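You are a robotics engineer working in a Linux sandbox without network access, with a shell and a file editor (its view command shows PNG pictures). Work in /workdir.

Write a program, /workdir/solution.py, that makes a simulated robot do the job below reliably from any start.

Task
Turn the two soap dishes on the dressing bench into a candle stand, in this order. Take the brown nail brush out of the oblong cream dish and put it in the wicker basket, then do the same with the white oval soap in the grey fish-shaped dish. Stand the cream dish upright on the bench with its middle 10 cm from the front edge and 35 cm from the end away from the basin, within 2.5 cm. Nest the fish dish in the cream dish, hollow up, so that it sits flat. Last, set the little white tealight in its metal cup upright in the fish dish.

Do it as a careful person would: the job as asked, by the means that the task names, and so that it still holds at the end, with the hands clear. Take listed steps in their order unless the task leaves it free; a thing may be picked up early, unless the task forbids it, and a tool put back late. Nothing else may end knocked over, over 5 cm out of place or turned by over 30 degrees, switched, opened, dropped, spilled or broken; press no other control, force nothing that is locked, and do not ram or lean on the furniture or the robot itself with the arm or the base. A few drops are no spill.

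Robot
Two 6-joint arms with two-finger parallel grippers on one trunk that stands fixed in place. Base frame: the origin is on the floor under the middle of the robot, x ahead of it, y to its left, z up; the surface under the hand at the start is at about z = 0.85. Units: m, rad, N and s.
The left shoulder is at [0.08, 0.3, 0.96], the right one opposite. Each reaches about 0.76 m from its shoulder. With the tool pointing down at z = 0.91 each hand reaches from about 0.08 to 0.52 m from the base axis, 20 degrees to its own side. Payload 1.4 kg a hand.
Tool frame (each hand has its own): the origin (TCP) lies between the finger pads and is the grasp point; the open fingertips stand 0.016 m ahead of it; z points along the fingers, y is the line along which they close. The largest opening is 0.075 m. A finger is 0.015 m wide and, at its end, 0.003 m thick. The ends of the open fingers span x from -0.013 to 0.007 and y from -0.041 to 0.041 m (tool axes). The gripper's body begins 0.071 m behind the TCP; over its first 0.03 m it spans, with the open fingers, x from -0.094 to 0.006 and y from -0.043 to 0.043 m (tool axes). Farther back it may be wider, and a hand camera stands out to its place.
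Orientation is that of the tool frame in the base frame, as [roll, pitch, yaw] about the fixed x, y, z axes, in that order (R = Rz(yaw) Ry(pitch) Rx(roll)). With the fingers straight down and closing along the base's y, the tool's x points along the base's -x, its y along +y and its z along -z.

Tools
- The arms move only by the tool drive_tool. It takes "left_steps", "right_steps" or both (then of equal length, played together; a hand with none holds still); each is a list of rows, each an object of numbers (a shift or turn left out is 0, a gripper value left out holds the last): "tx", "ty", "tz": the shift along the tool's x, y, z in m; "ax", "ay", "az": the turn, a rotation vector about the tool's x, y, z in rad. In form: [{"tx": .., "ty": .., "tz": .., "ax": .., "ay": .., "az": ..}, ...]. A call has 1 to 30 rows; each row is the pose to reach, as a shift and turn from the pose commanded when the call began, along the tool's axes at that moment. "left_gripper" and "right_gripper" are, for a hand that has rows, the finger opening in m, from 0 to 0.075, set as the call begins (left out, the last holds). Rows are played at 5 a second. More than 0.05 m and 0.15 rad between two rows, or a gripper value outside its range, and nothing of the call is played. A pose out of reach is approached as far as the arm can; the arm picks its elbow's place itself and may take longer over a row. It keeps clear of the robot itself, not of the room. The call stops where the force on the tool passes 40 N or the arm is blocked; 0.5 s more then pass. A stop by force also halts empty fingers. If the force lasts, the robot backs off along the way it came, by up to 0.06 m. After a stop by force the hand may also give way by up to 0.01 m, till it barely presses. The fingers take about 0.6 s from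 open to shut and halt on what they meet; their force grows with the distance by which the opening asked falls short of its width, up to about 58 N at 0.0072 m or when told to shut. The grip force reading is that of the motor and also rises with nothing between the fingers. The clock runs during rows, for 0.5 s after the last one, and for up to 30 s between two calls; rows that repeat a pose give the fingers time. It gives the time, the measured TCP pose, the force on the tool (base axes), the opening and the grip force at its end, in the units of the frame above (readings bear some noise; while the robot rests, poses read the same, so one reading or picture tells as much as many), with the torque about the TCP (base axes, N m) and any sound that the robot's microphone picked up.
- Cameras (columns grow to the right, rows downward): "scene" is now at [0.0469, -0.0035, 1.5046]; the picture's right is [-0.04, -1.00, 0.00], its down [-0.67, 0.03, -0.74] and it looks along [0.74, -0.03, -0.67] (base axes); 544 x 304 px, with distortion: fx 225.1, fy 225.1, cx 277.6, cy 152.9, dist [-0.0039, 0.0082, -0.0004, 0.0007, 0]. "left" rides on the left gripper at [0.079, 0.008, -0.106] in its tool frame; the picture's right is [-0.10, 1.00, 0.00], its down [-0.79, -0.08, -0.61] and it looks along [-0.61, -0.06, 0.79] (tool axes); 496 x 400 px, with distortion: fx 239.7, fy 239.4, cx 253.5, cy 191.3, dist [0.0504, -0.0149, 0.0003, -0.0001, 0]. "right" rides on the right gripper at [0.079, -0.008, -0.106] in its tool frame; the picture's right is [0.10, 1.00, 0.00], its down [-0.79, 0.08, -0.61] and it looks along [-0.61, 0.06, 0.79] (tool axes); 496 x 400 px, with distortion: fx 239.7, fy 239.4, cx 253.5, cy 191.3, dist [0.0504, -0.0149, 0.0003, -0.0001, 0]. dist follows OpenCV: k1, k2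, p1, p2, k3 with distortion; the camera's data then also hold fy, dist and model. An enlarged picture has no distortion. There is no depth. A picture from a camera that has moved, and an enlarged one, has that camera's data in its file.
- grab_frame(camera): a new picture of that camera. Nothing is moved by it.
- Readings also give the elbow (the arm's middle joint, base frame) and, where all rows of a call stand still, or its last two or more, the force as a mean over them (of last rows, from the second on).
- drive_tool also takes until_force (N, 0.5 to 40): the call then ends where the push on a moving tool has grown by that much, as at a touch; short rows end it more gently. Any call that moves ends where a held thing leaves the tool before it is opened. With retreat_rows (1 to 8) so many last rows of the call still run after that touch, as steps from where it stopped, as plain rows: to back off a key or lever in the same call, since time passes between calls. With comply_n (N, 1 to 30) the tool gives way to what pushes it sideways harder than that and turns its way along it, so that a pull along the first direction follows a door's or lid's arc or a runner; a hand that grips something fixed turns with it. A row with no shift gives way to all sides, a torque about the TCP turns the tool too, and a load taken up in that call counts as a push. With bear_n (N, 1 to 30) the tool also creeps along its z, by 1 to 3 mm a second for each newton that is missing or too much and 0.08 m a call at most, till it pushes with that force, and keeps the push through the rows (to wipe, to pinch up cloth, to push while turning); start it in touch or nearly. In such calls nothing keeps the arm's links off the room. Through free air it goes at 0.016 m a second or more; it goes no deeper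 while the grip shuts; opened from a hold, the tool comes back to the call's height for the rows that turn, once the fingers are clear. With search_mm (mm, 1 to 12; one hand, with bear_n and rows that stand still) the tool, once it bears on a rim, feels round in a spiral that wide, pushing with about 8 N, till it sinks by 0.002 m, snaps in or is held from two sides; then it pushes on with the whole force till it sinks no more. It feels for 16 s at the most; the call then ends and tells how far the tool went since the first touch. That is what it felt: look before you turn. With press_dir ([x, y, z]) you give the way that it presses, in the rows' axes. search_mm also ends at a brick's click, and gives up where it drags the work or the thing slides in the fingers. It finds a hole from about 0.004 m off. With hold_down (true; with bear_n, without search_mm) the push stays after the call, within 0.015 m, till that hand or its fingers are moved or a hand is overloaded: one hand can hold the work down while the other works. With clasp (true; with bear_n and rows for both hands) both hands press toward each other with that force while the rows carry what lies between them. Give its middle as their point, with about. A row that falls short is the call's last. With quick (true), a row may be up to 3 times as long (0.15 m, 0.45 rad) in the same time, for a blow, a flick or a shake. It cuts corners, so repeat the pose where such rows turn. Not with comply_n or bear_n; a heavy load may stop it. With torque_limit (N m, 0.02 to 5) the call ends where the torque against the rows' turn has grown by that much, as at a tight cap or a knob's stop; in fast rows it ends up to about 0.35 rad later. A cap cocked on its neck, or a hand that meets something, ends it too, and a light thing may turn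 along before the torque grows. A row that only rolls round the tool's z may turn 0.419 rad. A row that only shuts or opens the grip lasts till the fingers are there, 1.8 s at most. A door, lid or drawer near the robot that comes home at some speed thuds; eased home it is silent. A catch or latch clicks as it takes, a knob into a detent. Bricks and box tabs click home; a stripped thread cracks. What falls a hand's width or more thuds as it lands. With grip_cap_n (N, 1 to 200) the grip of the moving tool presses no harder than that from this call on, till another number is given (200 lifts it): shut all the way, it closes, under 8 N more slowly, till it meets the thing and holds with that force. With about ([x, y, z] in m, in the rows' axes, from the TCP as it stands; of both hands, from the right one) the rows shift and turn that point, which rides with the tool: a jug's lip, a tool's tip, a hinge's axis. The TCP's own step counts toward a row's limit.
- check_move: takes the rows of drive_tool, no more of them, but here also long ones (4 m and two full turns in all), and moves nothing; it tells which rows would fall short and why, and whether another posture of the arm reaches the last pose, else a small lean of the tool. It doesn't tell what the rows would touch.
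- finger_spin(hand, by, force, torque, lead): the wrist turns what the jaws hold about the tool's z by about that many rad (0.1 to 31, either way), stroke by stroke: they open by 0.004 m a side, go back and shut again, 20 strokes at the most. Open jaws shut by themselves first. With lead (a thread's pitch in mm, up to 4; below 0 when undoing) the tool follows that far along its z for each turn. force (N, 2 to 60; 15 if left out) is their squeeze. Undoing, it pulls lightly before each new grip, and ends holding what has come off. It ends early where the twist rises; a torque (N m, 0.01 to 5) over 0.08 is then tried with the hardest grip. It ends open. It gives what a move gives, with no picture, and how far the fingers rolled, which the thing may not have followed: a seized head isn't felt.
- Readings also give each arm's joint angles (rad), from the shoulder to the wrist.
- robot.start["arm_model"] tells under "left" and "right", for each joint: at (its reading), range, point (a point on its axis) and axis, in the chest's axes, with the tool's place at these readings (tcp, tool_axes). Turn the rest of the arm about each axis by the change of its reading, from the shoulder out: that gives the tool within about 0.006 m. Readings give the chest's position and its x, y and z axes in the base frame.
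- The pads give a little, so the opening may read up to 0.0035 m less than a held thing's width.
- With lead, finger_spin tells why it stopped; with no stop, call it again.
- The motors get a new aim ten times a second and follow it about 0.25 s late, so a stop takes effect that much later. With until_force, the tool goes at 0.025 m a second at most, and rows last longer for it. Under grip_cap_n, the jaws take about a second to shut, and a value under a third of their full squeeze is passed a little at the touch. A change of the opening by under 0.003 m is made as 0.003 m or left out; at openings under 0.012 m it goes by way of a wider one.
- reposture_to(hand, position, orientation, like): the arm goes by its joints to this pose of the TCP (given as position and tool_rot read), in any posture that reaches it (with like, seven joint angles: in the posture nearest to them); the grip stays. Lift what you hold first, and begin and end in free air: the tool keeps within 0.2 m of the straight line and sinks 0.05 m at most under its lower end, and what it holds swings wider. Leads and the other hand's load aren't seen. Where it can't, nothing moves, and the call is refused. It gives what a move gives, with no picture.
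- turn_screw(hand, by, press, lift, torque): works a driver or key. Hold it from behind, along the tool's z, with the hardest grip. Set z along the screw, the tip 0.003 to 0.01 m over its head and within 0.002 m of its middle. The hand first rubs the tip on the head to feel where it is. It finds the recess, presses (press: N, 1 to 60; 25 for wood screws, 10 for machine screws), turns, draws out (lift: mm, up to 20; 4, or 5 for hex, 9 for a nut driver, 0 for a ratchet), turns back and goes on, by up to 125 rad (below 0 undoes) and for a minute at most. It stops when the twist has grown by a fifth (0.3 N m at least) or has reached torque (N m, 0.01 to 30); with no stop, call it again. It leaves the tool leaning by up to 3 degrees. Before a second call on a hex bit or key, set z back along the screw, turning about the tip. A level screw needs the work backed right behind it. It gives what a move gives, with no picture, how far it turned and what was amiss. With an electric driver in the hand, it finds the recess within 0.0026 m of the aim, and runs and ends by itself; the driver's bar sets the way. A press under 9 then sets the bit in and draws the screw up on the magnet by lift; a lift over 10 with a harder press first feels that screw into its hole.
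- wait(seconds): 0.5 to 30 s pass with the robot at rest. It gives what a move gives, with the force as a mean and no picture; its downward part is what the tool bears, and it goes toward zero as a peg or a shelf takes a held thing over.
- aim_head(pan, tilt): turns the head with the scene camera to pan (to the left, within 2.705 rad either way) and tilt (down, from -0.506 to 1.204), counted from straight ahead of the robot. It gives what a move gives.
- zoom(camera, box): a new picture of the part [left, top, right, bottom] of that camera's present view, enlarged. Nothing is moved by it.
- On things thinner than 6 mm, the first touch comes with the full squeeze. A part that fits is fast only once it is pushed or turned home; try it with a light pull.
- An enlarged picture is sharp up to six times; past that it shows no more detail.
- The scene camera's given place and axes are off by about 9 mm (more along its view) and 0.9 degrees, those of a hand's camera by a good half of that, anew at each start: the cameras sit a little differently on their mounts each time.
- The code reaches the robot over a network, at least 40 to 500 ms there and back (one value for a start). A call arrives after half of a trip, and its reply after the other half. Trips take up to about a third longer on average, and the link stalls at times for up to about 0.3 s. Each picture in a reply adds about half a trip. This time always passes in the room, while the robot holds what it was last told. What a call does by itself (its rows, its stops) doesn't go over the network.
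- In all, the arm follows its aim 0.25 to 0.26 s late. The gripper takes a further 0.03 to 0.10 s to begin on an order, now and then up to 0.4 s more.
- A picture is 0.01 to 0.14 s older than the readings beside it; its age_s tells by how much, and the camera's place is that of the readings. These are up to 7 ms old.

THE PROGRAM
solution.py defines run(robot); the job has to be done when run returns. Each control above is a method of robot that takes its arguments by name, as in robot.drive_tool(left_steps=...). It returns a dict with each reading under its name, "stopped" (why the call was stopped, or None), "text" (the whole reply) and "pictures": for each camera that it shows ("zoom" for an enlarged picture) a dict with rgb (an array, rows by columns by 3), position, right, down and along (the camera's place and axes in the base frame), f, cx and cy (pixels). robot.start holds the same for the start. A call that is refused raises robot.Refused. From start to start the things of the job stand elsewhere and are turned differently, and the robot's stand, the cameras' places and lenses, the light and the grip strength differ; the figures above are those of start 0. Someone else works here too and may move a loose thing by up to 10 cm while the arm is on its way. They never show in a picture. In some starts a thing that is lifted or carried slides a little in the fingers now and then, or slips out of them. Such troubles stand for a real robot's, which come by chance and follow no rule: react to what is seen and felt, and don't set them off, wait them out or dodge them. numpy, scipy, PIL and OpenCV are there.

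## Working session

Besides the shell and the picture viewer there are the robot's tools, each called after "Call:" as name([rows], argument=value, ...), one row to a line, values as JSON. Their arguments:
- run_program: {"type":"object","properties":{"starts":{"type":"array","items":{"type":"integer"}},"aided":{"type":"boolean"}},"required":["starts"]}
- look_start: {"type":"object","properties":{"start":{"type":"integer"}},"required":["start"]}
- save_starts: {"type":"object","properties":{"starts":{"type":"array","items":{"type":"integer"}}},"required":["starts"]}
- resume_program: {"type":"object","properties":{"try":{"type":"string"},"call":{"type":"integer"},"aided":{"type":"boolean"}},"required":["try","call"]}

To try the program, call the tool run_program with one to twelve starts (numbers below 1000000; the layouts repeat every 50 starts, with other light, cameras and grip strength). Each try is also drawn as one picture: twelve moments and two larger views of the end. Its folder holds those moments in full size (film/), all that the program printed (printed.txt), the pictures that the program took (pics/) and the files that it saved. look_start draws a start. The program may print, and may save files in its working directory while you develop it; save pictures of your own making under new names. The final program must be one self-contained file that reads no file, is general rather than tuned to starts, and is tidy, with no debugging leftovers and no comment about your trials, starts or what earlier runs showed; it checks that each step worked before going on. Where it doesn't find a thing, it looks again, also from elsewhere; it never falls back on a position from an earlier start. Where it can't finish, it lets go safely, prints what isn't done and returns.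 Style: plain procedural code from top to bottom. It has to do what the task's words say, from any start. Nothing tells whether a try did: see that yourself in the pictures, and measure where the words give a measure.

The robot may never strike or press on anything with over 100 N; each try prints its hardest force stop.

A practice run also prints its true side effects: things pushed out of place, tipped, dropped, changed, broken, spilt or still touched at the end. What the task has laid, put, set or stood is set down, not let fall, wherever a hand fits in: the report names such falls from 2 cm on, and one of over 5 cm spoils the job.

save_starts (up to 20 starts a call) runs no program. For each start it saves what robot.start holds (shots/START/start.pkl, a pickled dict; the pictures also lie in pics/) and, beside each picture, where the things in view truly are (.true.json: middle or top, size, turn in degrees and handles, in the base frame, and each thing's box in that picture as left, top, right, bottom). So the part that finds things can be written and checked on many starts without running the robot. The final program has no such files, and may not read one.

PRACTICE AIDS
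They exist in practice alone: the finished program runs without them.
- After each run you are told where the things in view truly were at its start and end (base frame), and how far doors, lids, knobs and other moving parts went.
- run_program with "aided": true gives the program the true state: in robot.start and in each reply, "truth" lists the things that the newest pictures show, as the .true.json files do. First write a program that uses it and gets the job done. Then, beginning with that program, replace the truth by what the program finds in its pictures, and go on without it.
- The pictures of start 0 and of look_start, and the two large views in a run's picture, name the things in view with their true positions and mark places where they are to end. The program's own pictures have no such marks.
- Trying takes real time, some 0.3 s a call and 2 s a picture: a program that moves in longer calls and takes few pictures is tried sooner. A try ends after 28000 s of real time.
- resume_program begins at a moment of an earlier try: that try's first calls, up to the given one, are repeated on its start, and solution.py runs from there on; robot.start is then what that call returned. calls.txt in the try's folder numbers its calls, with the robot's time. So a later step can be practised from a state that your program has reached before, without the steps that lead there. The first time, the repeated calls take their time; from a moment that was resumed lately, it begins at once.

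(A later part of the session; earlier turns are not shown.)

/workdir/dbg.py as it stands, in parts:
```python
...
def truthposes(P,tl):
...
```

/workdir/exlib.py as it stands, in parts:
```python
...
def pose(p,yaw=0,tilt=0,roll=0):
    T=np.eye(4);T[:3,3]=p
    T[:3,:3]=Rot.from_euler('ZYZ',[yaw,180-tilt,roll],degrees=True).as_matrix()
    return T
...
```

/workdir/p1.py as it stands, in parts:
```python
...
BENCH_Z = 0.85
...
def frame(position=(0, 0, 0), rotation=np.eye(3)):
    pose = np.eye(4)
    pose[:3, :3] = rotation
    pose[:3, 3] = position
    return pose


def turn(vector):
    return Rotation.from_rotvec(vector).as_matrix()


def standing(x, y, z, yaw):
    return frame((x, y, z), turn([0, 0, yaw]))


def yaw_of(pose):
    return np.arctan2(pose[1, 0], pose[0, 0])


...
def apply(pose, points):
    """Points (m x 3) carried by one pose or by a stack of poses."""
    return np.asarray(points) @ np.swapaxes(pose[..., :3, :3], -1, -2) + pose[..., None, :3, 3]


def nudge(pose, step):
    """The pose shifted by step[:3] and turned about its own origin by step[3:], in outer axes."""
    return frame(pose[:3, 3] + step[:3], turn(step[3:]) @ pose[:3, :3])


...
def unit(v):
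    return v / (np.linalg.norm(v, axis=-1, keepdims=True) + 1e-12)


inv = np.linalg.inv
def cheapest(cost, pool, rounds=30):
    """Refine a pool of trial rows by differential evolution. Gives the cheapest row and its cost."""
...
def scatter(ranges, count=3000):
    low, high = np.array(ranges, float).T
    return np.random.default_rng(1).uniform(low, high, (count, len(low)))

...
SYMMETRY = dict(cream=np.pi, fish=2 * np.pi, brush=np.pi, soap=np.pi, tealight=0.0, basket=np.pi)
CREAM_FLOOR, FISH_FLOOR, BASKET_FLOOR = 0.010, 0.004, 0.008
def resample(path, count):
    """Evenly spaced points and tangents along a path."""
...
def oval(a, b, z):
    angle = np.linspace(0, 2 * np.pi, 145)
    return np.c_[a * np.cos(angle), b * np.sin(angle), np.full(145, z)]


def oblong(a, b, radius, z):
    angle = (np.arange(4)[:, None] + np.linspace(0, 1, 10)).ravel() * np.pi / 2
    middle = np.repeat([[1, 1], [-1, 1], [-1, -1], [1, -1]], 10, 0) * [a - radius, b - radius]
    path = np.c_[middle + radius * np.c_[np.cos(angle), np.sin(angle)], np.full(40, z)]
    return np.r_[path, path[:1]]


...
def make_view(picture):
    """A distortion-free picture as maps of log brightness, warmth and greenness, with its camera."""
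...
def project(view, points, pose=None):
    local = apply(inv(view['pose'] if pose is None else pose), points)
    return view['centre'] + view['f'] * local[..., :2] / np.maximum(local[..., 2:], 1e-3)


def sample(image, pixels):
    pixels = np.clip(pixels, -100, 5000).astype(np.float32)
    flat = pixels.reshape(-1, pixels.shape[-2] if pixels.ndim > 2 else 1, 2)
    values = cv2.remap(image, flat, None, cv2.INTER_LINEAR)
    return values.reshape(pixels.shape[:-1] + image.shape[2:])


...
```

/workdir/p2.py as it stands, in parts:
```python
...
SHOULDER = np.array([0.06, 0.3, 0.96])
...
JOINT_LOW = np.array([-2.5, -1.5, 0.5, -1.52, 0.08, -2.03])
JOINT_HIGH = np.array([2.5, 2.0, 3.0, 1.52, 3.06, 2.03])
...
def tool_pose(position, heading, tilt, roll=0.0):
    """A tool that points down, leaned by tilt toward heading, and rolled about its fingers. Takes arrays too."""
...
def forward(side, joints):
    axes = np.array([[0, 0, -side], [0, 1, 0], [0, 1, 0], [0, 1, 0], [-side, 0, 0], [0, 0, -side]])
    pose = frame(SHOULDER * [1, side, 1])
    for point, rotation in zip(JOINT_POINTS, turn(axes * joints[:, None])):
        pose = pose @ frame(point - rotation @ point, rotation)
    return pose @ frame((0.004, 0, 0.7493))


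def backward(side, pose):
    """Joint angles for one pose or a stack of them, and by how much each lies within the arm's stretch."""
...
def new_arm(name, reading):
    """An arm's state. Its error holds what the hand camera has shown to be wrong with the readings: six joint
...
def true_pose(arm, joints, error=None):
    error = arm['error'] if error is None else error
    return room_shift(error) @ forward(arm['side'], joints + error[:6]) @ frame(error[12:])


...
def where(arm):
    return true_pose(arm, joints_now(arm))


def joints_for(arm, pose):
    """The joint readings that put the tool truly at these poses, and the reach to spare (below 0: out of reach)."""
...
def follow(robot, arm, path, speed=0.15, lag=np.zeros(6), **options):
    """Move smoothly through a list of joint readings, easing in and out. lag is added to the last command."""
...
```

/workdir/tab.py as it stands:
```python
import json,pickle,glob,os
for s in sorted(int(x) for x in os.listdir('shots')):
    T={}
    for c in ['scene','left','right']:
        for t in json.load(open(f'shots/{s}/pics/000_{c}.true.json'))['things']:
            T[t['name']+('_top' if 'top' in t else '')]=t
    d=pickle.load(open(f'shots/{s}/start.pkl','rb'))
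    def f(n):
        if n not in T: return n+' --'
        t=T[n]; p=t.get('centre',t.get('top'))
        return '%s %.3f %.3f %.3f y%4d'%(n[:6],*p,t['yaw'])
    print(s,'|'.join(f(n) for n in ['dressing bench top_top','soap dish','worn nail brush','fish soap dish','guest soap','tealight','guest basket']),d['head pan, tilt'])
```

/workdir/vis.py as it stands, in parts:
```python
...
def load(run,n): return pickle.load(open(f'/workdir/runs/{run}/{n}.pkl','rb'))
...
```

```bash
cd /workdir; cat > p3.py <<'E'

# ---------------------------------------------------------------- keeping clear

# Things as obstacles: offset along x, half length, half width and corner radius of the top, its height,
# half the wall's thickness, and the slope of the wall's inner side (None for a solid thing).
SOLIDS = dict(basket=[(0, 0.143, 0.100, 0.028, 0.096, 0.005, 0.17)],
              cream=[(0, 0.061, 0.0435, 0.024, 0.0225, 0.0015, 0.4)],
              fish=[(0, 0.064, 0.043, 0.043, 0.0275, 0.0015, 0.6), (-0.077, 0.013, 0.024, 0.005, 0.026, 0, None)],
              brush=[(0, 0.048, 0.021, 0.004, 0.027, 0, None)],
              soap=[(0, 0.032, 0.023, 0.023, 0.033, 0, None)],
              tealight=[(0, 0.019, 0.019, 0.019, 0.017, 0, None)],
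              warmer=[(0, 0.3, 0.3, 0.01, 0.4, 0, None)])
MIDDLE_HEIGHT = dict(brush=0.0135, soap=0.0165, cream=0.012, fish=0.015, tealight=0.008)


def dotted(paths, spacing=0.012):
    dots = []
    for path in map(np.array, paths):
        for a, b in zip(path, path[1:]):
            dots += list(np.linspace(a, b, 2 + int(np.linalg.norm(b - a) / spacing)))
    return np.unique(np.round(dots, 4), axis=0)


def hand_points(opening):
    """Points along the edges of the fingers, the gripper's body, its camera and the wrist, in the tool frame."""
    depth, thickness = (0.016, 0, -0.026, -0.05, -0.066), np.array([0.003, 0.007, 0.017, 0.027, 0.027])
    paths = [np.c_[edge, side * (opening / 2 + thickness), depth] for side in (-1, 1)
             for edge in ((0.005, 0.006, 0.007, 0.007, 0.007), (-0.006, -0.02, -0.036, -0.088, -0.094))]
    paths += [[(0.007, -0.045, z), (0.007, 0.045, z), (-0.094, 0.045, z), (-0.094, -0.045, z), (0.007, -0.045, z)]
              for z in (-0.072,)]
    paths += [[(0.03 * np.cos(a) - 0.044, 0.03 * np.sin(a), z) for z in (-0.1, -0.17)] for a in (-1, 0, 1, np.pi)]
    paths += [[(-0.01, 0, -0.106), (0.07, 0, -0.104)]]
    paths += [[(x, -0.018, z), (x, 0.018, z)] for x, z in ((0.07, -0.106), (0.09, -0.099), (0.1, -0.122))]
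    return dotted(paths)


def body_points(kind):
    """Points on a thing's outside, in its own frame."""
    rings = dict(brush=[oblong(0.048, 0.023, 0.004, 0), oblong(0.047, 0.018, 0.004, 0.027)],
                 soap=[oval(0.032 * np.sin(a), 0.023 * np.sin(a), 0.0165 * (1 - np.cos(a))) for a in (0.4, 1, 1.57, 2.3)],
                 cream=[oblong(0.055, 0.038, 0.02, 0), oblong(0.0625, 0.045, 0.025, 0.024)],
                 fish=[oval(0.038, 0.027, 0), oval(0.067, 0.0445, 0.029), oblong(0.012, 0.024, 0.004, 0.022) - [0.078, 0, 0]],
                 tealight=[oval(0.019, 0.019, 0), oval(0.019, 0.019, 0.017)])[kind]
    return np.concatenate([resample(ring, 12 if kind in ('soap', 'tealight') else 24)[0] for ring in rings])


def moving_points(arm):
    points = hand_points(arm['opening'])
    return np.r_[points, apply(arm['held'][1], body_points(arm['held'][0]))] if arm['held'] else points


def gaps(world, points, without=None):
    """For each obstacle, how near it the nearest point of each cloud comes (below 0: inside). Floors don't count."""
    places = dict(world, warmer=world['bench'] @ frame((0.29, 0.37, 0)))
    found = []
    for kind in SOLIDS:
        if kind not in places or kind == without:
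            continue
        x, y, z = np.moveaxis(apply(inv(places[kind]).astype(np.float32), np.float32(points)), -1, 0)
        for offset, length, width, radius, height, wall, slope in SOLIDS[kind]:
            u, v, up = np.abs(x - offset) - length + radius, np.abs(y) - width + radius, z - height
            out = np.sqrt(np.maximum(u, 0) ** 2 + np.maximum(v, 0) ** 2) + np.minimum(np.maximum(u, v), 0) - radius
            if slope is None:
                inside = np.maximum(up, out)
            else:
                inside = np.where(out * np.sin(slope) + up * np.cos(slope) < 0,
                                  up * np.sin(slope) - out * np.cos(slope), np.sqrt(out ** 2 + up ** 2))
            found.append(np.where(out < 0, inside, np.sqrt(out ** 2 + np.maximum(up, 0) ** 2)).min(-1) - wall)
    return np.array(found)


def dread(gap, scale):
    """A cost that is 1 at a gap of zero, fades as the gap grows and climbs steeply below zero."""
    return np.exp(-np.maximum(gap, 0) / scale) + 3 * np.maximum(-gap, 0) / scale


def pose_cost(arm, world, poses, points, without=None, scale=0.007):
    """How unwelcome tool poses are: near the arm's limits, or with the given points near an obstacle."""
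    cost = 0.6 * dread(joints_for(arm, poses)[1], 0.005)
    near = cost < 2
    clouds = apply(poses[near], points)
    cost[near] += dread(gaps(world, clouds, without), scale).sum(0) + dread(clouds[..., 2].min(-1) - BENCH_Z, scale / 3)
    return np.where(near, cost, cost + 50)

# ---------------------------------------------------------------- ways through the air

def raised(arm, pose, rise):
    """Joint readings for a pose lifted by rise, and leaned outward no more than the arm's reach needs."""
    outward = unit(pose[:2, 3] - SHOULDER[:2] * [1, arm['side']])
    poses = np.tile(nudge(pose, [0, 0, rise, 0, 0, 0]), (70, 1, 1))
    poses[:, :3, :3] = turn(np.arange(70)[:, None] * 0.01 * [outward[1], -outward[0], 0]) @ pose[:3, :3]
    joints, spare = joints_for(arm, poses)
    return np.clip(joints[np.minimum(spare, 0.001).argmax()], JOINT_LOW, JOINT_HIGH)


def room_along(arm, world, path, points):
    clouds = apply(np.array([true_pose(arm, joints) for joints in path]), points)
    return min(gaps(world, clouds, arm['held'] and arm['held'][0]).min(), clouds[..., 2].min() - BENCH_Z)


def route(arm, world, start, end):
    """Joint readings for the lowest way that goes straight up, across with room to spare, and straight down."""
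    points, ways = moving_points(arm), []
    for level in min(start[2, 3], end[2, 3]) + np.arange(0, 0.2, 0.012):
        rises = [max(level - pose[2, 3], 0) for pose in (start, end)]
        across = np.linspace(raised(arm, start, rises[0]), raised(arm, end, rises[1]), 24)
        ways.append((room_along(arm, world, across, points), rises, across))
        if ways[-1][0] > 0.022:
            break
    _, rises, across = max(ways, key=lambda way: way[0] - 0.03 * max(way[1]))
    up, down = ([raised(arm, pose, height) for height in np.arange(0, rise, 0.012)] for pose, rise in zip((start, end), rises))
    return up[1:] + list(across), down[::-1]


def travel(robot, arm, world, pose):
    across, down = route(arm, world, where(arm), pose)
    return follow(robot, arm, across) and (not down or follow(robot, arm, down, 0.1))

# ---------------------------------------------------------------- choosing grasps and places

# For each thing: the fingers' opening on the way in, its width between them, and how hard to squeeze it.
GRIPS = dict(brush=(0.062, 0.0356, 30), soap=(0.058, 0.046, 22), cream=(0.026, 0.003, 40), fish=(0.026, 0.003, 40),
             tealight=(0.066, 0.038, 10))
# Where a dish's long side is pinched: the middle of its rim (y, z), and the slope of its wall.
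RIMS = dict(cream=(0.0434, 0.024, 0.26), fish=(0.043, 0.029, 0.52))


def grasps_of(kind, choices):
    """Tool poses in the thing's frame. A choice holds the heading, the tilt and a shift along the thing
    (for a dish, its sign tells which side is pinched)."""
    heading, tilt, shift = choices[:, :3].T
    if SYMMETRY[kind]:
        heading = np.where(np.cos(heading) > 0, 0, np.pi)
    if kind in RIMS:
        y, z, slope = RIMS[kind]
        side = np.sign(shift)[:, None]
        poses = tool_pose(side * [0, y, 0] + [0, 0, z], heading, tilt)
        poses[:, :3, :3] = turn(side * [-slope, 0, 0]) @ poses[:, :3, :3]
        return poses @ frame((0.002, 0, -0.006))
    height, reach = dict(brush=(0.02, 0.012), soap=(0.0165, 0), tealight=(0.0105, 0))[kind]
    return tool_pose(np.outer(shift, [reach, 0, 0]) + [0, 0, height], heading, tilt) @ frame((0.002, 0, -0.008))


def goal_of(world, kind):
    """Where a dish or the tealight is to stand."""
    if kind == 'cream':
        return world['bench'] @ frame((0.10, -0.35, 0))
    return world['cream'] @ frame((0, 0, CREAM_FLOOR)) if kind == 'fish' else world['fish'] @ frame((0, 0, FISH_FLOOR))


def place_ranges(kind):
    if kind in ('brush', 'soap'):
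        return [(-0.12, 0.12), (-0.08, 0.08), (0.002, 0.03), (-1.3, 1.3), (0, 1.25), (-2.0, 2.0)]
    return [(-np.pi, np.pi)]


def places_of(arm, world, kind, in_hand, choices):
    """Tool poses that put a held thing in its place, and what each costs. In the basket a choice holds the spot,
    the gap under the thing and the tool's angles; elsewhere the thing's turn about the vertical."""
    hand = hand_points(GRIPS[kind][1] + 0.014)
    if kind in ('brush', 'soap'):
        poses = tool_pose(np.zeros(3), *choices[:, 3:].T)
        spots = apply(world['basket'], choices[:, :3] + [0, 0, BASKET_FLOOR])
        things = poses @ in_hand
        middles = apply(things, [[0, 0, MIDDLE_HEIGHT[kind]]])[:, 0]
        body = apply(things, body_points(kind))
        lowest = np.minimum(body[..., 2].min(1), apply(poses, hand)[..., 2].min(1) - 0.003)
        poses[:, :3, 3] = spots - np.c_[middles[:, :2], lowest]
        fall = choices[:, 2] + middles[:, 2] - lowest - MIDDLE_HEIGHT[kind]
        cost = 0.35 * (fall / 0.015) ** 2 + dread(gaps(world, body + poses[:, None, :3, 3], kind), 0.007).sum(0)
        cost += 10 * np.maximum(np.abs(choices[:, :2]) - [0.1, 0.06], 0).sum(1)
    else:
        angle = choices[:, 0]
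        if kind != 'tealight':
            angle = np.round(angle / np.pi) * np.pi + (0.25 * np.sin(2 * angle) if kind == 'cream' else 0)
        things = np.tile(goal_of(world, kind), (len(choices), 1, 1))
        things[:, :3, :3] = things[:, :3, :3] @ turn(np.outer(angle, [0, 0, 1]))
        poses = things @ inv(in_hand)
        cost = np.sin(angle) ** 2 * (3 if kind == 'cream' else 0)
    return poses, cost + pose_cost(arm, world, poses, hand, kind) + 0.2 * (1 + poses[:, 2, 2])


def choose_grasp(arm, world, kind):
    """The grasp, in the thing's frame, that suits both picking it up and putting it in its place; and its cost."""
    hand = hand_points(GRIPS[kind][0])

    def cost(choices):
        grasps = grasps_of(kind, choices)
        total = pose_cost(arm, world, world[kind] @ grasps, hand, kind) + 0.3 * choices[:, 1] ** 2
        total += 0.05 * choices[:, 2] ** 2 * (kind == 'brush')
        fair = total < 20
        total[fair] += places_of(arm, world, kind, inv(grasps[fair]), choices[fair, 3:])[1]
        return np.where(fair, total, total + 200)
    choice, least = cheapest(cost, scatter([(-np.pi, np.pi), (-0.5, 1.1), (-1, 1)] + place_ranges(kind), 12000), 60)
    return grasps_of(kind, choice[None])[0], least


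def choose_place(arm, world):
    kind, in_hand = arm['held']
    choice, least = cheapest(lambda choices: places_of(arm, world, kind, in_hand, choices)[1],
                             scatter(place_ranges(kind), 8000 if kind in ('brush', 'soap') else 400), 50)
    return places_of(arm, world, kind, in_hand, choice[None])[0][0], least


def viewpoint(arm, world, kind, near):
    """A tool pose close to another, from which the hand's camera has a good look at a thing."""
    near_joints = joints_for(arm, near)[0]
    targets = apply(world[kind], body_points(kind))
    points, view = moving_points(arm), arm['view']
    free = cv2.blur(np.pad(view['free'][12:-12, 12:-12], 12), (15, 15))

    def cost(choices):
        poses = np.tile(near, (len(choices), 1, 1))
        poses[:, :3, 3] += choices[:, :3]
        poses[:, :3, :3] = turn(choices[:, 3:]) @ near[:3, :3]
        cameras = poses @ arm['mount']
        sight = cameras[:, :3, 3] - targets.mean(0)
        total = 3 * (1 - sample(free, project(view, targets, cameras)).mean(1)) + 2 * (1 - unit(sight)[:, 2])
        total += 0.5 * np.sum((joints_for(arm, poses)[0] - near_joints) ** 2, 1) + 5 * np.linalg.norm(choices[:, :3], axis=1)
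        return total + 2 * pose_cost(arm, world, poses, np.r_[points, points[points[:, 2] > -0.01] + [0, 0, 0.015]],
                                     arm['held'] and arm['held'][0], 0.012)
    choice, _ = cheapest(cost, scatter([(-0.1, 0.1), (-0.1, 0.1), (0.035, 0.12), (-0.6, 0.6), (-0.6, 0.6), (-0.5, 0.5)], 2000), 20)
    return nudge(near, choice)
E
cat > t11.py <<'E'
import sys,pickle,json,time
exec(open('p1.py').read()+open('p2.py').read()+open('p3.py').read())
import types;P=types.SimpleNamespace(**globals())
from dbg import truthposes
np.set_printoptions(linewidth=220,suppress=True,precision=3)
def layout(s):
    tl=[]
    for c in ['scene','left','right']: tl+=json.load(open(f'shots/{s}/pics/000_{c}.true.json'))['things']
    W=truthposes(P,tl);W['bench']=standing(W['cream'][0,3]-0.11,W['cream'][1,3]+0.49,0.85,0)
    st=pickle.load(open(f'shots/{s}/start.pkl','rb'))
    arms=[new_arm(n,st) for n in('left','right')]
    for a in arms:
        v=make_view(st['pictures'][a['name']]);a['mount']=inv(a['read'])@v['pose'];a['view']=v
    return W,arms
if __name__=='__main__':
  for s in map(int,sys.argv[1:]):
    W,arms=layout(s);t=time.time();o=[]
    for k in ['brush','soap','cream','fish','tealight']:
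        if k not in W: continue
        pl=[choose_grasp(a,W,k) for a in arms];i=np.argmin([p[1] for p in pl]);a=arms[i];g=W[k]@pl[i][0]
        a['opening']=GRIPS[k][1];a['held']=(k,inv(pl[i][0]));T,c=choose_place(a,W)
        pts=moving_points(a);hp=hand_points(GRIPS[k][0])
        r1=gaps(W,apply(g,hp),k).min();r2=gaps(W,apply(T,pts),k).min()
        ac,dn=route(a,W,nudge(g,[0,0,0.03,0,0,0]),nudge(T,[0,0,0.03,0,0,0]));rr=room_along(a,W,ac+dn,pts)
        th=T@a['held'][1];fall=apply(th,[[0,0,MIDDLE_HEIGHT[k]]])[0,2]-0.858-MIDDLE_HEIGHT[k]
        o.append('%s %s %.1f t%.0f/%.0f g%.0f/%.0f/%.0f r%.0f/%.0f%s'%(k[:3],a['name'][0],pl[i][1],np.degrees(np.arccos(-g[2,2])),np.degrees(np.arccos(-T[2,2])),r1*1e3,rr*1e3,r2*1e3,joints_for(a,g)[1]*1e3,joints_for(a,T)[1]*1e3,' f%.0f'%(fall*1e3) if k in('brush','soap') else ''))
        W[k]=standing(th[0,3],th[1,3],0.858,yaw_of(th)) if k in('brush','soap') else th;a['held']=None
    print(s,W['basket'][:2,3],' | '.join(o),'%.0fs'%(time.time()-t),flush=True)
E
export OMP_NUM_THREADS=1 OPENBLAS_NUM_THREADS=1; python3 t11.py 0 1 2 3 > a.txt & python3 t11.py 4 5 6 14 > b.txt; wait; cat a.txt b.txt
```

```text
0 [0.7  0.06] bru l 1.1 t42/44 g7/38/9 r32/16 f7 | soa l 2.8 t14/52 g-2/-9/5 r52/13 f10 | cre r 0.1 t21/21 g39/69/30 r55/29 | fis l 0.8 t33/33 g58/-37/3 r64/64 | tea r 1.4 t31/31 g110/41/5 r85/13 8s
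1 [0.7  0.11] bru l 1.2 t48/47 g7/50/8 r63/28 f6 | soa l 2.6 t19/60 g-2/-2/16 r67/15 f12 | cre r 0.1 t26/26 g48/63/32 r60/22 | fis l 0.8 t33/33 g57/-33/3 r58/67 | tea r 1.8 t37/37 g82/40/5 r67/12 7s
2 [0.7  0.06] bru l 1.1 t42/44 g7/38/9 r32/16 f7 | soa l 2.8 t14/52 g-2/-9/5 r52/13 f10 | cre r 0.1 t21/21 g39/72/30 r55/29 | fis l 0.8 t33/33 g58/-37/3 r64/64 | tea r 1.4 t31/31 g39/40/5 r29/13 7s
3 [0.677 0.124] bru l 0.9 t33/35 g7/60/16 r32/16 f8 | soa l 1.9 t0/40 g-1/18/12 r32/15 f9 | cre r 0.0 t16/16 g94/69/37 r54/29 | fis l 0.7 t30/30 g26/-27/4 r36/53 | tea r 2.1 t49/49 g19/49/5 r17/67 9s
4 [0.65 0.01] bru r 0.9 t35/38 g7/39/13 r74/18 f7 | soa l 2.2 t14/36 g-2/35/12 r65/18 f5 | cre r 0.1 t21/21 g38/62/28 r80/65 | fis l 0.8 t33/33 g58/-39/3 r87/79 | tea r 0.8 t11/11 g83/57/5 r47/14 10s
5 [0.624 0.058] bru l 0.7 t19/29 g7/63/19 r23/16 f10 | soa l 1.7 t0/33 g-1/23/15 r45/16 f7 | cre r 0.1 t17/17 g43/56/31 r75/62 | fis l 0.6 t30/30 g56/-26/4 r48/64 | tea r 0.8 t10/10 g156/60/5 r57/14 8s
6 [0.6  0.01] bru r 0.7 t26/28 g7/23/17 r74/16 f6 | soa l 2.1 t14/26 g-2/33/17 r73/23 f4 | cre r 0.1 t21/21 g38/71/28 r78/83 | fis l 0.8 t33/33 g58/-38/3 r71/79 | tea r 0.6 t1/1 g74/63/5 r57/15 9s
14 [0.612 0.088] bru l 0.7 t22/24 g7/53/17 r28/19 f5 | soa l 1.9 t6/28 g-1/16/17 r58/19 f5 | cre r 0.1 t17/17 g33/72/29 r77/64 | fis l 0.7 t31/31 g34/-32/4 r67/83 | tea r 0.8 t10/10 g79/61/5 r71/14 9s
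```

```bash
cd /workdir; export OMP_NUM_THREADS=1 OPENBLAS_NUM_THREADS=1; cat > t12.py <<'E'
from t11 import *
W,arms=layout(0);a=arms[0]
for k in ['soap','fish']:
    W.pop('brush',0)
    if k=='fish': W.pop('soap');W['cream']=goal_of(W,'cream')
    G,c=choose_grasp(a,W,k);g=W[k]@G;a['opening']=GRIPS[k][1];a['held']=(k,inv(G));T,c=choose_place(a,W);pts=moving_points(a)
    ac,dn=route(a,W,nudge(g,[0,0,0.03,0,0,0]),nudge(T,[0,0,0.03,0,0,0]))
    for q in (ac[::5]+dn):
        Q=true_pose(a,q);print(q,Q[:3,3],(gaps(W,apply(Q,pts),k)*1000).round())
    print(joints_for(a,T),T[:3,3])
E
python3 t12.py
```

```text
[0.218 0.714 1.08  1.121 1.621 0.213] [0.506 0.372 1.081] [146. 301. 155. 150. 467.  85.]
[0.218 0.772 0.739 1.404 1.621 0.213] [0.506 0.372 1.141] [195. 341. 210. 208. 495.  85.]
[0.224 0.82  0.609 1.37  1.602 0.435] [0.525 0.365 1.138] [188. 346. 176. 180. 495.  91.]
[0.233 0.882 0.594 1.182 1.57  0.806] [0.57  0.35  1.103] [ 97. 298. 123. 147. 478. 105.]
[0.242 0.943 0.579 0.995 1.538 1.177] [0.616 0.333 1.08 ] [ 36. 272. 104. 178. 455. 121.]
[0.252 1.005 0.563 0.807 1.506 1.547] [0.659 0.315 1.069] [ 44. 271. 149. 229. 446. 137.]
[0.261 1.066 0.548 0.619 1.474 1.918] [0.692 0.299 1.068] [ 78. 269. 170. 223. 429. 152.]
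[0.261 1.077 0.538 0.629 1.475 1.918] [0.693 0.298 1.065] [ 75. 267. 167. 221. 428. 152.]
[0.261 1.092 0.54  0.631 1.476 1.917] [0.694 0.298 1.054] [ 66. 261. 159. 215. 423. 152.]
[0.261 1.11  0.538 0.635 1.478 1.916] [0.695 0.298 1.044] [ 56. 254. 151. 210. 419. 153.]
[0.262 1.131 0.531 0.642 1.479 1.914] [0.696 0.297 1.034] [ 46. 248. 144. 204. 415. 153.]
[0.262 1.154 0.517 0.652 1.48  1.913] [0.697 0.297 1.024] [ 37. 242. 136. 199. 412. 153.]
[0.262 1.158 0.551 0.625 1.481 1.913] [0.698 0.297 1.012] [ 29. 236. 127. 192. 408. 154.]
[0.262 1.187 0.527 0.64  1.482 1.912] [0.699 0.296 1.002] [ 23. 230. 119. 187. 404. 154.]
(array([0.262, 1.176, 0.667, 0.51 , 1.482, 1.912]), np.float64(0.01169915760686549)) [0.715 0.066 0.897]
[-0.069  0.663  1.28   0.957  1.05   0.061] [0.477 0.472 0.97 ] [181. 267. 567. -37.]
[-0.001  0.654  1.289  0.924  1.071  0.133] [0.492 0.444 0.972] [161. 245. 538.  -8.]
[0.066 0.646 1.298 0.89  1.093 0.205] [0.504 0.414 0.974] [145. 220. 510.  23.]
[0.134 0.637 1.306 0.857 1.114 0.278] [0.515 0.384 0.976] [121. 191. 483.  55.]
[0.202 0.628 1.315 0.824 1.136 0.35 ] [0.524 0.352 0.978] [100. 161. 455.  88.]
(array([0.243, 0.646, 1.403, 0.698, 1.148, 0.394]), np.float64(0.06323720368305044)) [0.497 0.106 0.894]
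```

```bash
cd /workdir; export OMP_NUM_THREADS=1 OPENBLAS_NUM_THREADS=1; cat > t12.py <<'E'
from t11 import *
st=pickle.load(open('shots/0/start.pkl','rb'));print(st['arm_model']['left'])
print(forward(1,np.array([-0.003, 0.466, 1.627, 1.044, 1.562, -0.003])))
E
python3 t12.py; cat kin.py | head -40
```

```text
{'at': [-0.00401, 0.46548, 0.0, 1.62595, 1.04388, 1.56259, -0.00436], 'range': [[-2.58309, 3.01942], [-1.53589, 2.05949], [0.0, 0.0], [0.03491, 3.05433], [-1.53589, 1.53589], [0.03491, 3.10669], [-2.05949, 2.05949]], 'point': [[0.06, 0.3, -0.0409], [0.08, 0.3001, 0.0], [0.08, 0.3001, 0.0], [0.1985, 0.3005, 0.2359], [0.4409, 0.3015, 0.1661], [0.4808, 0.3017, 0.0924], [0.4416, 0.3012, 0.0568]], 'axis': [[0.0, 0.0, -1.0], [-0.004, 1.0, 0.0], [0.0, 0.0, 0.0], [-0.004, 1.0, 0.0], [-0.004, 1.0, 0.0], [1.0, 0.004, 0.0063], [-0.0063, 0.0082, 0.9999]], 'slides': [False, False, False, False, False, False, False], 'tcp': [0.3984, 0.3002, -0.0745], 'tool_axes': [[-1.0, 0.0003, -0.0063], [0.0003, 1.0, -0.0082], [0.0063, -0.0082, -0.9999]]}
[[-1.    -0.002 -0.003  0.397]
 [-0.003  0.009  1.     0.467]
 [-0.002  1.    -0.009  1.05 ]
 [ 0.     0.     0.     1.   ]]
import numpy as np, pickle
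from scipy.spatial.transform import Rotation as Rot
d=pickle.load(open('/workdir/shots/0/start.pkl','rb'))
for h in ['left','right']:
    m=d['arm_model'][h]
    at=np.array(m['at']);P=np.array(m['point']);A=np.array(m['axis'])
    def fk(q):
        T=np.eye(4); out=[]
        for i in range(7):
            out.append((T[:3,:3]@P[i]+T[:3,3],T[:3,:3]@A[i]))
            if i==2: continue
            R=Rot.from_rotvec(A[i]/np.linalg.norm(A[i])*(q[i]-at[i])).as_matrix()
            S=np.eye(4);S[:3,:3]=R;S[:3,3]=P[i]-R@P[i];T=T@S
        M=np.eye(4);M[:3,:3]=np.array(m['tool_axes']).T;M[:3,3]=m['tcp']
        return T@M,out
    T,o=fk(np.array([0,0,0,0,0,np.pi/2,0]))
    np.set_printoptions(precision=4,suppress=True)
    print(T)
    for a in o: print(a)
    if h=='left': print(fk([-0.271, -0.115, 0.0, 1.84, 1.419, 1.567, -0.272])[0],[0.248, 0.3638, 1.0038])
    else: print(fk([-0.408, -0.077, 0.0, 1.801, 1.415, 1.573, -0.407])[0], [0.2466, -0.3999, 1.0044])
```

```bash
cd /workdir; export OMP_NUM_THREADS=1 OPENBLAS_NUM_THREADS=1; sed -i 's/turn(axes \* joints\[:, None\])/turn(axes * (joints - [0, 0, 0, 0, np.pi \/ 2, 0])[:, None])/' p2.py; cat > t12.py <<'E'
from t11 import *
rng=np.random.default_rng(0)
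for side in (1,-1):
    e=[np.abs(backward(side,forward(side,q))[0]-q).max() for q in rng.uniform([-1,0,0.6,-0.5,0.5,-2],[1,1,1.8,1.5,2.5,2],(200,6))];print(np.percentile(e,[50,90,100]))
print(forward(1,np.array([-0.271, -0.115, 1.84, 1.419, 1.567, -0.272]))[:3,3],[0.248, 0.3638, 1.0038])
E
python3 t12.py; python3 t11.py 0 1 3 7 8 > a.txt & python3 t11.py 9 10 11 12 13 > b.txt; wait; cat a.txt b.txt; python3 tab.py | awk '{print}' | head -60 | cut -c1-150
```

```text
[0. 0. 0.]
[0. 0. 0.]
[0.248 0.364 1.004] [0.248, 0.3638, 1.0038]
0 [0.7  0.06] bru l 1.1 t42/44 g7/17/9 r32/16 f7 | soa l 2.8 t14/52 g-2/10/5 r52/13 f10 | cre r 0.1 t21/21 g39/24/30 r55/29 | fis l 0.8 t33/33 g58/22/3 r64/64 | tea r 1.4 t31/31 g110/22/5 r85/13 8s
1 [0.7  0.11] bru l 1.2 t48/47 g7/17/8 r63/28 f6 | soa l 2.6 t19/60 g-2/21/16 r67/15 f12 | cre r 0.1 t26/26 g48/24/32 r60/22 | fis l 0.8 t33/33 g57/22/3 r58/67 | tea r 1.8 t37/37 g82/22/5 r67/12 9s
3 [0.677 0.124] bru l 0.9 t33/35 g7/23/16 r32/16 f8 | soa l 1.9 t0/40 g-1/19/12 r32/15 f9 | cre r 0.0 t16/16 g94/30/37 r54/29 | fis l 0.7 t30/30 g26/23/4 r36/53 | tea r 2.1 t49/49 g19/22/5 r17/67 8s
7 [0.692 0.108] bru l 0.9 t32/41 g7/20/13 r52/20 f9 | soa l 2.0 t0/44 g-1/15/9 r35/16 f10 | cre l 0.1 t15/15 g38/30/34 r29/53 | fis l 0.6 t30/30 g65/23/4 r26/49 | tea l 1.2 t27/27 g117/22/5 r16/62 9s
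8 [0.7  0.06] bru l 1.1 t42/44 g7/17/9 r32/16 f7 | soa l 2.8 t14/52 g-2/10/5 r52/13 f10 | cre r 0.1 t21/21 g39/24/30 r55/29 | fis l 0.8 t33/33 g58/22/3 r64/64 | tea r 1.4 t31/31 g151/22/5 r84/13 7s
9 [0.65 0.11] bru l 0.7 t26/31 g7/23/16 r41/18 f7 | soa l 2.2 t13/36 g-2/21/12 r70/19 f5 | cre l 0.2 t26/26 g26/24/32 r68/81 | fis l 0.8 t32/32 g52/22/4 r62/84 | tea l 1.2 t27/27 g78/22/5 r16/64 9s
10 [0.698 0.081] bru l 1.0 t39/43 g7/18/11 r45/15 f8 | soa l 2.1 t0/61 g-1/18/13 r31/14 f13 | cre r 0.0 t15/15 g73/30/50 r51/26 | fis l 0.6 t30/30 g57/23/4 r36/53 | tea r 1.1 t21/21 g143/22/5 r77/14 10s
11 [0.62  0.036] bru l 0.8 t32/31 g7/23/16 r20/23 f4 | soa l 1.8 t0/34 g-1/24/15 r42/17 f9 | cre r 0.1 t19/19 g66/25/29 r81/78 | fis l 0.7 t30/30 g40/23/4 r57/69 | tea r 0.6 t1/1 g139/22/5 r38/15 9s
12 [0.7  0.01] bru l 1.2 t50/49 g7/14/8 r19/14 f8 | soa r 3.0 t54/52 g-2/17/9 r13/15 f17 | cre r 0.1 t21/21 g38/24/28 r58/43 | fis l 0.8 t33/33 g58/22/3 r66/59 | tea r 1.2 t9/9 g116/22/6 r12/8 7s
13 [0.732 0.095] bru l 1.2 t45/50 g7/13/8 r39/13 f10 | soa l 2.9 t3/60 g-1/9/5 r22/9 f18 | cre r 0.1 t20/20 g87/30/50 r52/23 | fis l 0.7 t30/30 g34/23/4 r25/33 | tea r 1.4 t31/31 g198/22/5 r45/13 7s
0 dressi 0.790 -0.360 0.850 y-180|soap d 0.510 -0.080 0.862 y 180|worn n 0.510 -0.080 0.876 y 180|fish s 0.499 0.200 0.865 y 180|guest  0.510 0.200 0.
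1 dressi 0.790 -0.310 0.850 y-180|soap d 0.510 -0.030 0.862 y 180|worn n 0.510 -0.030 0.876 y 180|fish s 0.499 0.250 0.865 y 180|guest  0.510 0.250 0.
2 dressi 0.790 -0.360 0.850 y-180|soap d 0.510 -0.080 0.862 y 180|worn n 0.510 -0.080 0.876 y 180|fish s 0.499 0.200 0.865 y 180|guest  0.510 0.200 0.
3 dressi 0.740 -0.360 0.850 y-180|soap d 0.460 -0.080 0.862 y 180|worn n 0.460 -0.080 0.876 y 180|fish s 0.449 0.200 0.865 y 180|guest  0.460 0.200 0.
4 dressing bench top_top --|soap d 0.460 -0.130 0.862 y 180|worn n 0.460 -0.130 0.876 y 180|fish s 0.449 0.150 0.865 y 180|guest  0.460 0.150 0.871 y-
5 dressi 0.690 -0.360 0.850 y-180|soap d 0.410 -0.080 0.862 y 180|worn n 0.410 -0.080 0.876 y 180|fish s 0.399 0.200 0.865 y 180|guest  0.410 0.200 0.
6 dressing bench top_top --|soap d 0.410 -0.130 0.862 y 180|worn n 0.410 -0.130 0.876 y 180|fish s 0.399 0.150 0.865 y 180|guest  0.410 0.150 0.871 y-
7 dressi 0.740 -0.310 0.850 y-180|soap d 0.460 -0.030 0.862 y 180|worn n 0.460 -0.030 0.876 y 180|fish s 0.449 0.250 0.865 y 180|guest  0.460 0.250 0.
8 dressi 0.790 -0.360 0.850 y-180|soap d 0.510 -0.080 0.862 y 180|worn n 0.510 -0.080 0.876 y 180|fish s 0.499 0.200 0.865 y 180|guest  0.510 0.200 0.
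9 dressi 0.740 -0.310 0.850 y-180|soap d 0.460 -0.030 0.862 y 180|worn n 0.460 -0.030 0.876 y 180|fish s 0.449 0.250 0.865 y 180|guest  0.460 0.250 0.
10 dressi 0.740 -0.360 0.850 y-180|soap d 0.460 -0.080 0.862 y 180|worn n 0.460 -0.080 0.876 y 180|fish s 0.449 0.200 0.865 y 180|guest  0.460 0.200 0
11 dressing bench top_top --|soap d 0.410 -0.130 0.862 y 180|worn n 0.410 -0.130 0.876 y 180|fish s 0.399 0.150 0.865 y 180|guest  0.410 0.150 0.871 y
12 dressi 0.790 -0.410 0.850 y-180|soap d 0.510 -0.130 0.862 y 180|worn n 0.510 -0.130 0.876 y 180|fish s 0.499 0.150 0.865 y 180|guest  0.510 0.150 0
13 dressi 0.790 -0.360 0.850 y-180|soap d 0.510 -0.080 0.862 y 180|worn n 0.510 -0.080 0.876 y 180|fish s 0.499 0.200 0.865 y 180|guest  0.510 0.200 0
14 dressi 0.690 -0.360 0.850 y-180|soap d 0.410 -0.080 0.862 y 180|worn n 0.410 -0.080 0.876 y 180|fish s 0.399 0.200 0.865 y 180|guest  0.410 0.200 0
15 dressi 0.790 -0.360 0.850 y-180|soap d 0.510 -0.080 0.862 y 180|worn n 0.510 -0.080 0.876 y 180|fish s 0.499 0.200 0.865 y 180|guest  0.510 0.200 0
16 dressi 0.740 -0.310 0.850 y-180|soap d 0.460 -0.030 0.862 y 180|worn n 0.460 -0.030 0.876 y 180|fish s 0.449 0.250 0.865 y 180|guest  0.460 0.250 0
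17 dressi 0.690 -0.360 0.850 y-180|soap d 0.410 -0.080 0.862 y 180|worn n 0.410 -0.080 0.876 y 180|fish s 0.399 0.200 0.865 y 180|guest  0.410 0.200 0
18 dressi 0.740 -0.360 0.850 y-180|soap d 0.460 -0.080 0.862 y 180|worn n 0.460 -0.080 0.876 y 180|fish s 0.449 0.200 0.865 y 180|guest  0.460 0.200 0
19 dressi 0.690 -0.360 0.850 y-180|soap d 0.410 -0.080 0.862 y 180|worn n 0.410 -0.080 0.876 y 180|fish s 0.399 0.200 0.865 y 180|guest  0.410 0.200 0
20 dressi 0.790 -0.410 0.850 y-180|soap d 0.510 -0.130 0.862 y 180|worn n 0.510 -0.130 0.876 y 180|fish s 0.499 0.150 0.865 y 180|guest  0.510 0.150 0
21 dressing bench top_top --|soap d 0.460 -0.130 0.862 y 180|worn n 0.460 -0.130 0.876 y 180|fish s 0.449 0.150 0.865 y 180|guest  0.460 0.150 0.871 y
22 dressi 0.690 -0.310 0.850 y-180|soap d 0.410 -0.030 0.862 y 180|worn n 0.410 -0.030 0.876 y 180|fish s 0.399 0.250 0.865 y 180|guest  0.410 0.250 0
23 dressing bench top_top --|soap d 0.410 -0.130 0.862 y 180|worn n 0.410 -0.130 0.876 y 180|fish s 0.399 0.150 0.865 y 180|guest  0.410 0.150 0.871 y
24 dressi 0.740 -0.360 0.850 y-180|soap d 0.460 -0.080 0.862 y 180|worn n 0.460 -0.080 0.876 y 180|fish s 0.449 0.200 0.865 y 180|guest  0.460 0.200 0
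25 dressing bench top_top --|soap d 0.460 -0.130 0.862 y 180|worn n 0.460 -0.130 0.876 y 180|fish s 0.449 0.150 0.865 y 180|guest  0.460 0.150 0.871 y
26 dressi 0.690 -0.310 0.850 y-180|soap d 0.410 -0.030 0.862 y 180|worn n 0.410 -0.030 0.876 y 180|fish s 0.399 0.250 0.865 y 180|guest  0.410 0.250 0
27 dressi 0.690 -0.360 0.850 y-180|soap d 0.410 -0.080 0.862 y 180|worn n 0.410 -0.080 0.876 y 180|fish s 0.399 0.200 0.865 y 180|guest  0.410 0.200 0
28 dressing bench top_top --|soap d 0.460 -0.130 0.862 y 180|worn n 0.460 -0.130 0.876 y 180|fish s 0.449 0.150 0.865 y 180|guest  0.460 0.150 0.871 y
29 dressi 0.740 -0.360 0.850 y-180|soap d 0.460 -0.080 0.862 y 180|worn n 0.460 -0.080 0.876 y 180|fish s 0.449 0.200 0.865 y 180|guest  0.460 0.200 0
30 dressi 0.790 -0.310 0.850 y-180|soap d 0.510 -0.030 0.862 y 180|worn n 0.510 -0.030 0.876 y 180|fish s 0.499 0.250 0.865 y 180|guest  0.510 0.250 0
31 dressing bench top_top --|soap d 0.460 -0.130 0.862 y 180|worn n 0.460 -0.130 0.876 y 180|fish s 0.449 0.150 0.865 y 180|guest  0.460 0.150 0.871 y
32 dressing bench top_top --|soap d 0.460 -0.130 0.862 y 180|worn n 0.460 -0.130 0.876 y 180|fish s 0.449 0.150 0.865 y 180|guest  0.460 0.150 0.871 y
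33 dressi 0.740 -0.310 0.850 y-180|soap d 0.460 -0.030 0.862 y 180|worn n 0.460 -0.030 0.876 y 180|fish s 0.449 0.250 0.865 y 180|guest  0.460 0.250 0
34 dressi 0.690 -0.310 0.850 y-180|soap d 0.410 -0.030 0.862 y 180|worn n 0.410 -0.030 0.876 y 180|fish s 0.399 0.250 0.865 y 180|guest  0.410 0.250 0
35 dressi 0.790 -0.310 0.850 y-180|soap d 0.510 -0.030 0.862 y 180|worn n 0.510 -0.030 0.876 y 180|fish s 0.499 0.250 0.865 y 180|guest  0.510 0.250 0
36 dressi 0.740 -0.360 0.850 y-180|soap d 0.460 -0.080 0.862 y 180|worn n 0.460 -0.080 0.876 y 180|fish s 0.449 0.200 0.865 y 180|guest  0.460 0.200 0
37 dressi 0.740 -0.360 0.850 y-180|soap d 0.460 -0.080 0.862 y 180|worn n 0.460 -0.080 0.876 y 180|fish s 0.449 0.200 0.865 y 180|guest  0.460 0.200 0
38 dressing bench top_top --|soap d 0.410 -0.130 0.862 y 180|worn n 0.410 -0.130 0.876 y 180|fish s 0.399 0.150 0.865 y 180|guest  0.410 0.150 0.871 y
39 dressi 0.790 -0.310 0.850 y-180|soap d 0.510 -0.030 0.862 y 180|worn n 0.510 -0.030 0.876 y 180|fish s 0.499 0.250 0.865 y 180|guest  0.510 0.250 0
40 dressing bench top_top --|soap d 0.460 -0.130 0.862 y 180|worn n 0.460 -0.130 0.876 y 180|fish s 0.449 0.150 0.865 y 180|guest  0.460 0.150 0.871 y
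41 dressi 0.740 -0.360 0.850 y-180|soap d 0.460 -0.080 0.862 y 180|worn n 0.460 -0.080 0.876 y 180|fish s 0.449 0.200 0.865 y 180|guest  0.460 0.200 0
42 dressi 0.790 -0.360 0.850 y-180|soap d 0.510 -0.080 0.862 y 180|worn n 0.510 -0.080 0.876 y 180|fish s 0.499 0.200 0.865 y 180|guest  0.510 0.200 0
43 dressing bench top_top --|soap d 0.460 -0.130 0.862 y 180|worn n 0.460 -0.130 0.876 y 180|fish s 0.449 0.150 0.865 y 180|guest  0.460 0.150 0.871 y
44 dressi 0.690 -0.360 0.850 y-180|soap d 0.410 -0.080 0.862 y 180|worn n 0.410 -0.080 0.876 y 180|fish s 0.399 0.200 0.865 y 180|guest  0.410 0.200 0
45 dressing bench top_top --|soap d 0.510 -0.130 0.862 y 180|worn n 0.510 -0.130 0.876 y 180|fish s 0.499 0.150 0.865 y 180|guest  0.510 0.150 0.871 y
46 dressi 0.740 -0.360 0.850 y-180|soap d 0.460 -0.080 0.862 y 180|worn n 0.460 -0.080 0.876 y 180|fish s 0.449 0.200 0.865 y 180|guest  0.460 0.200 0
47 dressi 0.790 -0.410 0.850 y-180|soap d 0.510 -0.130 0.862 y 180|worn n 0.510 -0.130 0.876 y 180|fish s 0.499 0.150 0.865 y 180|guest  0.510 0.150 0
48 dressi 0.790 -0.360 0.850 y-180|soap d 0.510 -0.080 0.862 y 180|worn n 0.510 -0.080 0.876 y 180|fish s 0.499 0.200 0.865 y 180|guest  0.510 0.200 0
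49 dressi 0.790 -0.360 0.850 y-180|soap d 0.510 -0.080 0.862 y 180|worn n 0.510 -0.080 0.876 y 180|fish s 0.499 0.200 0.865 y 180|guest  0.510 0.200 0
```

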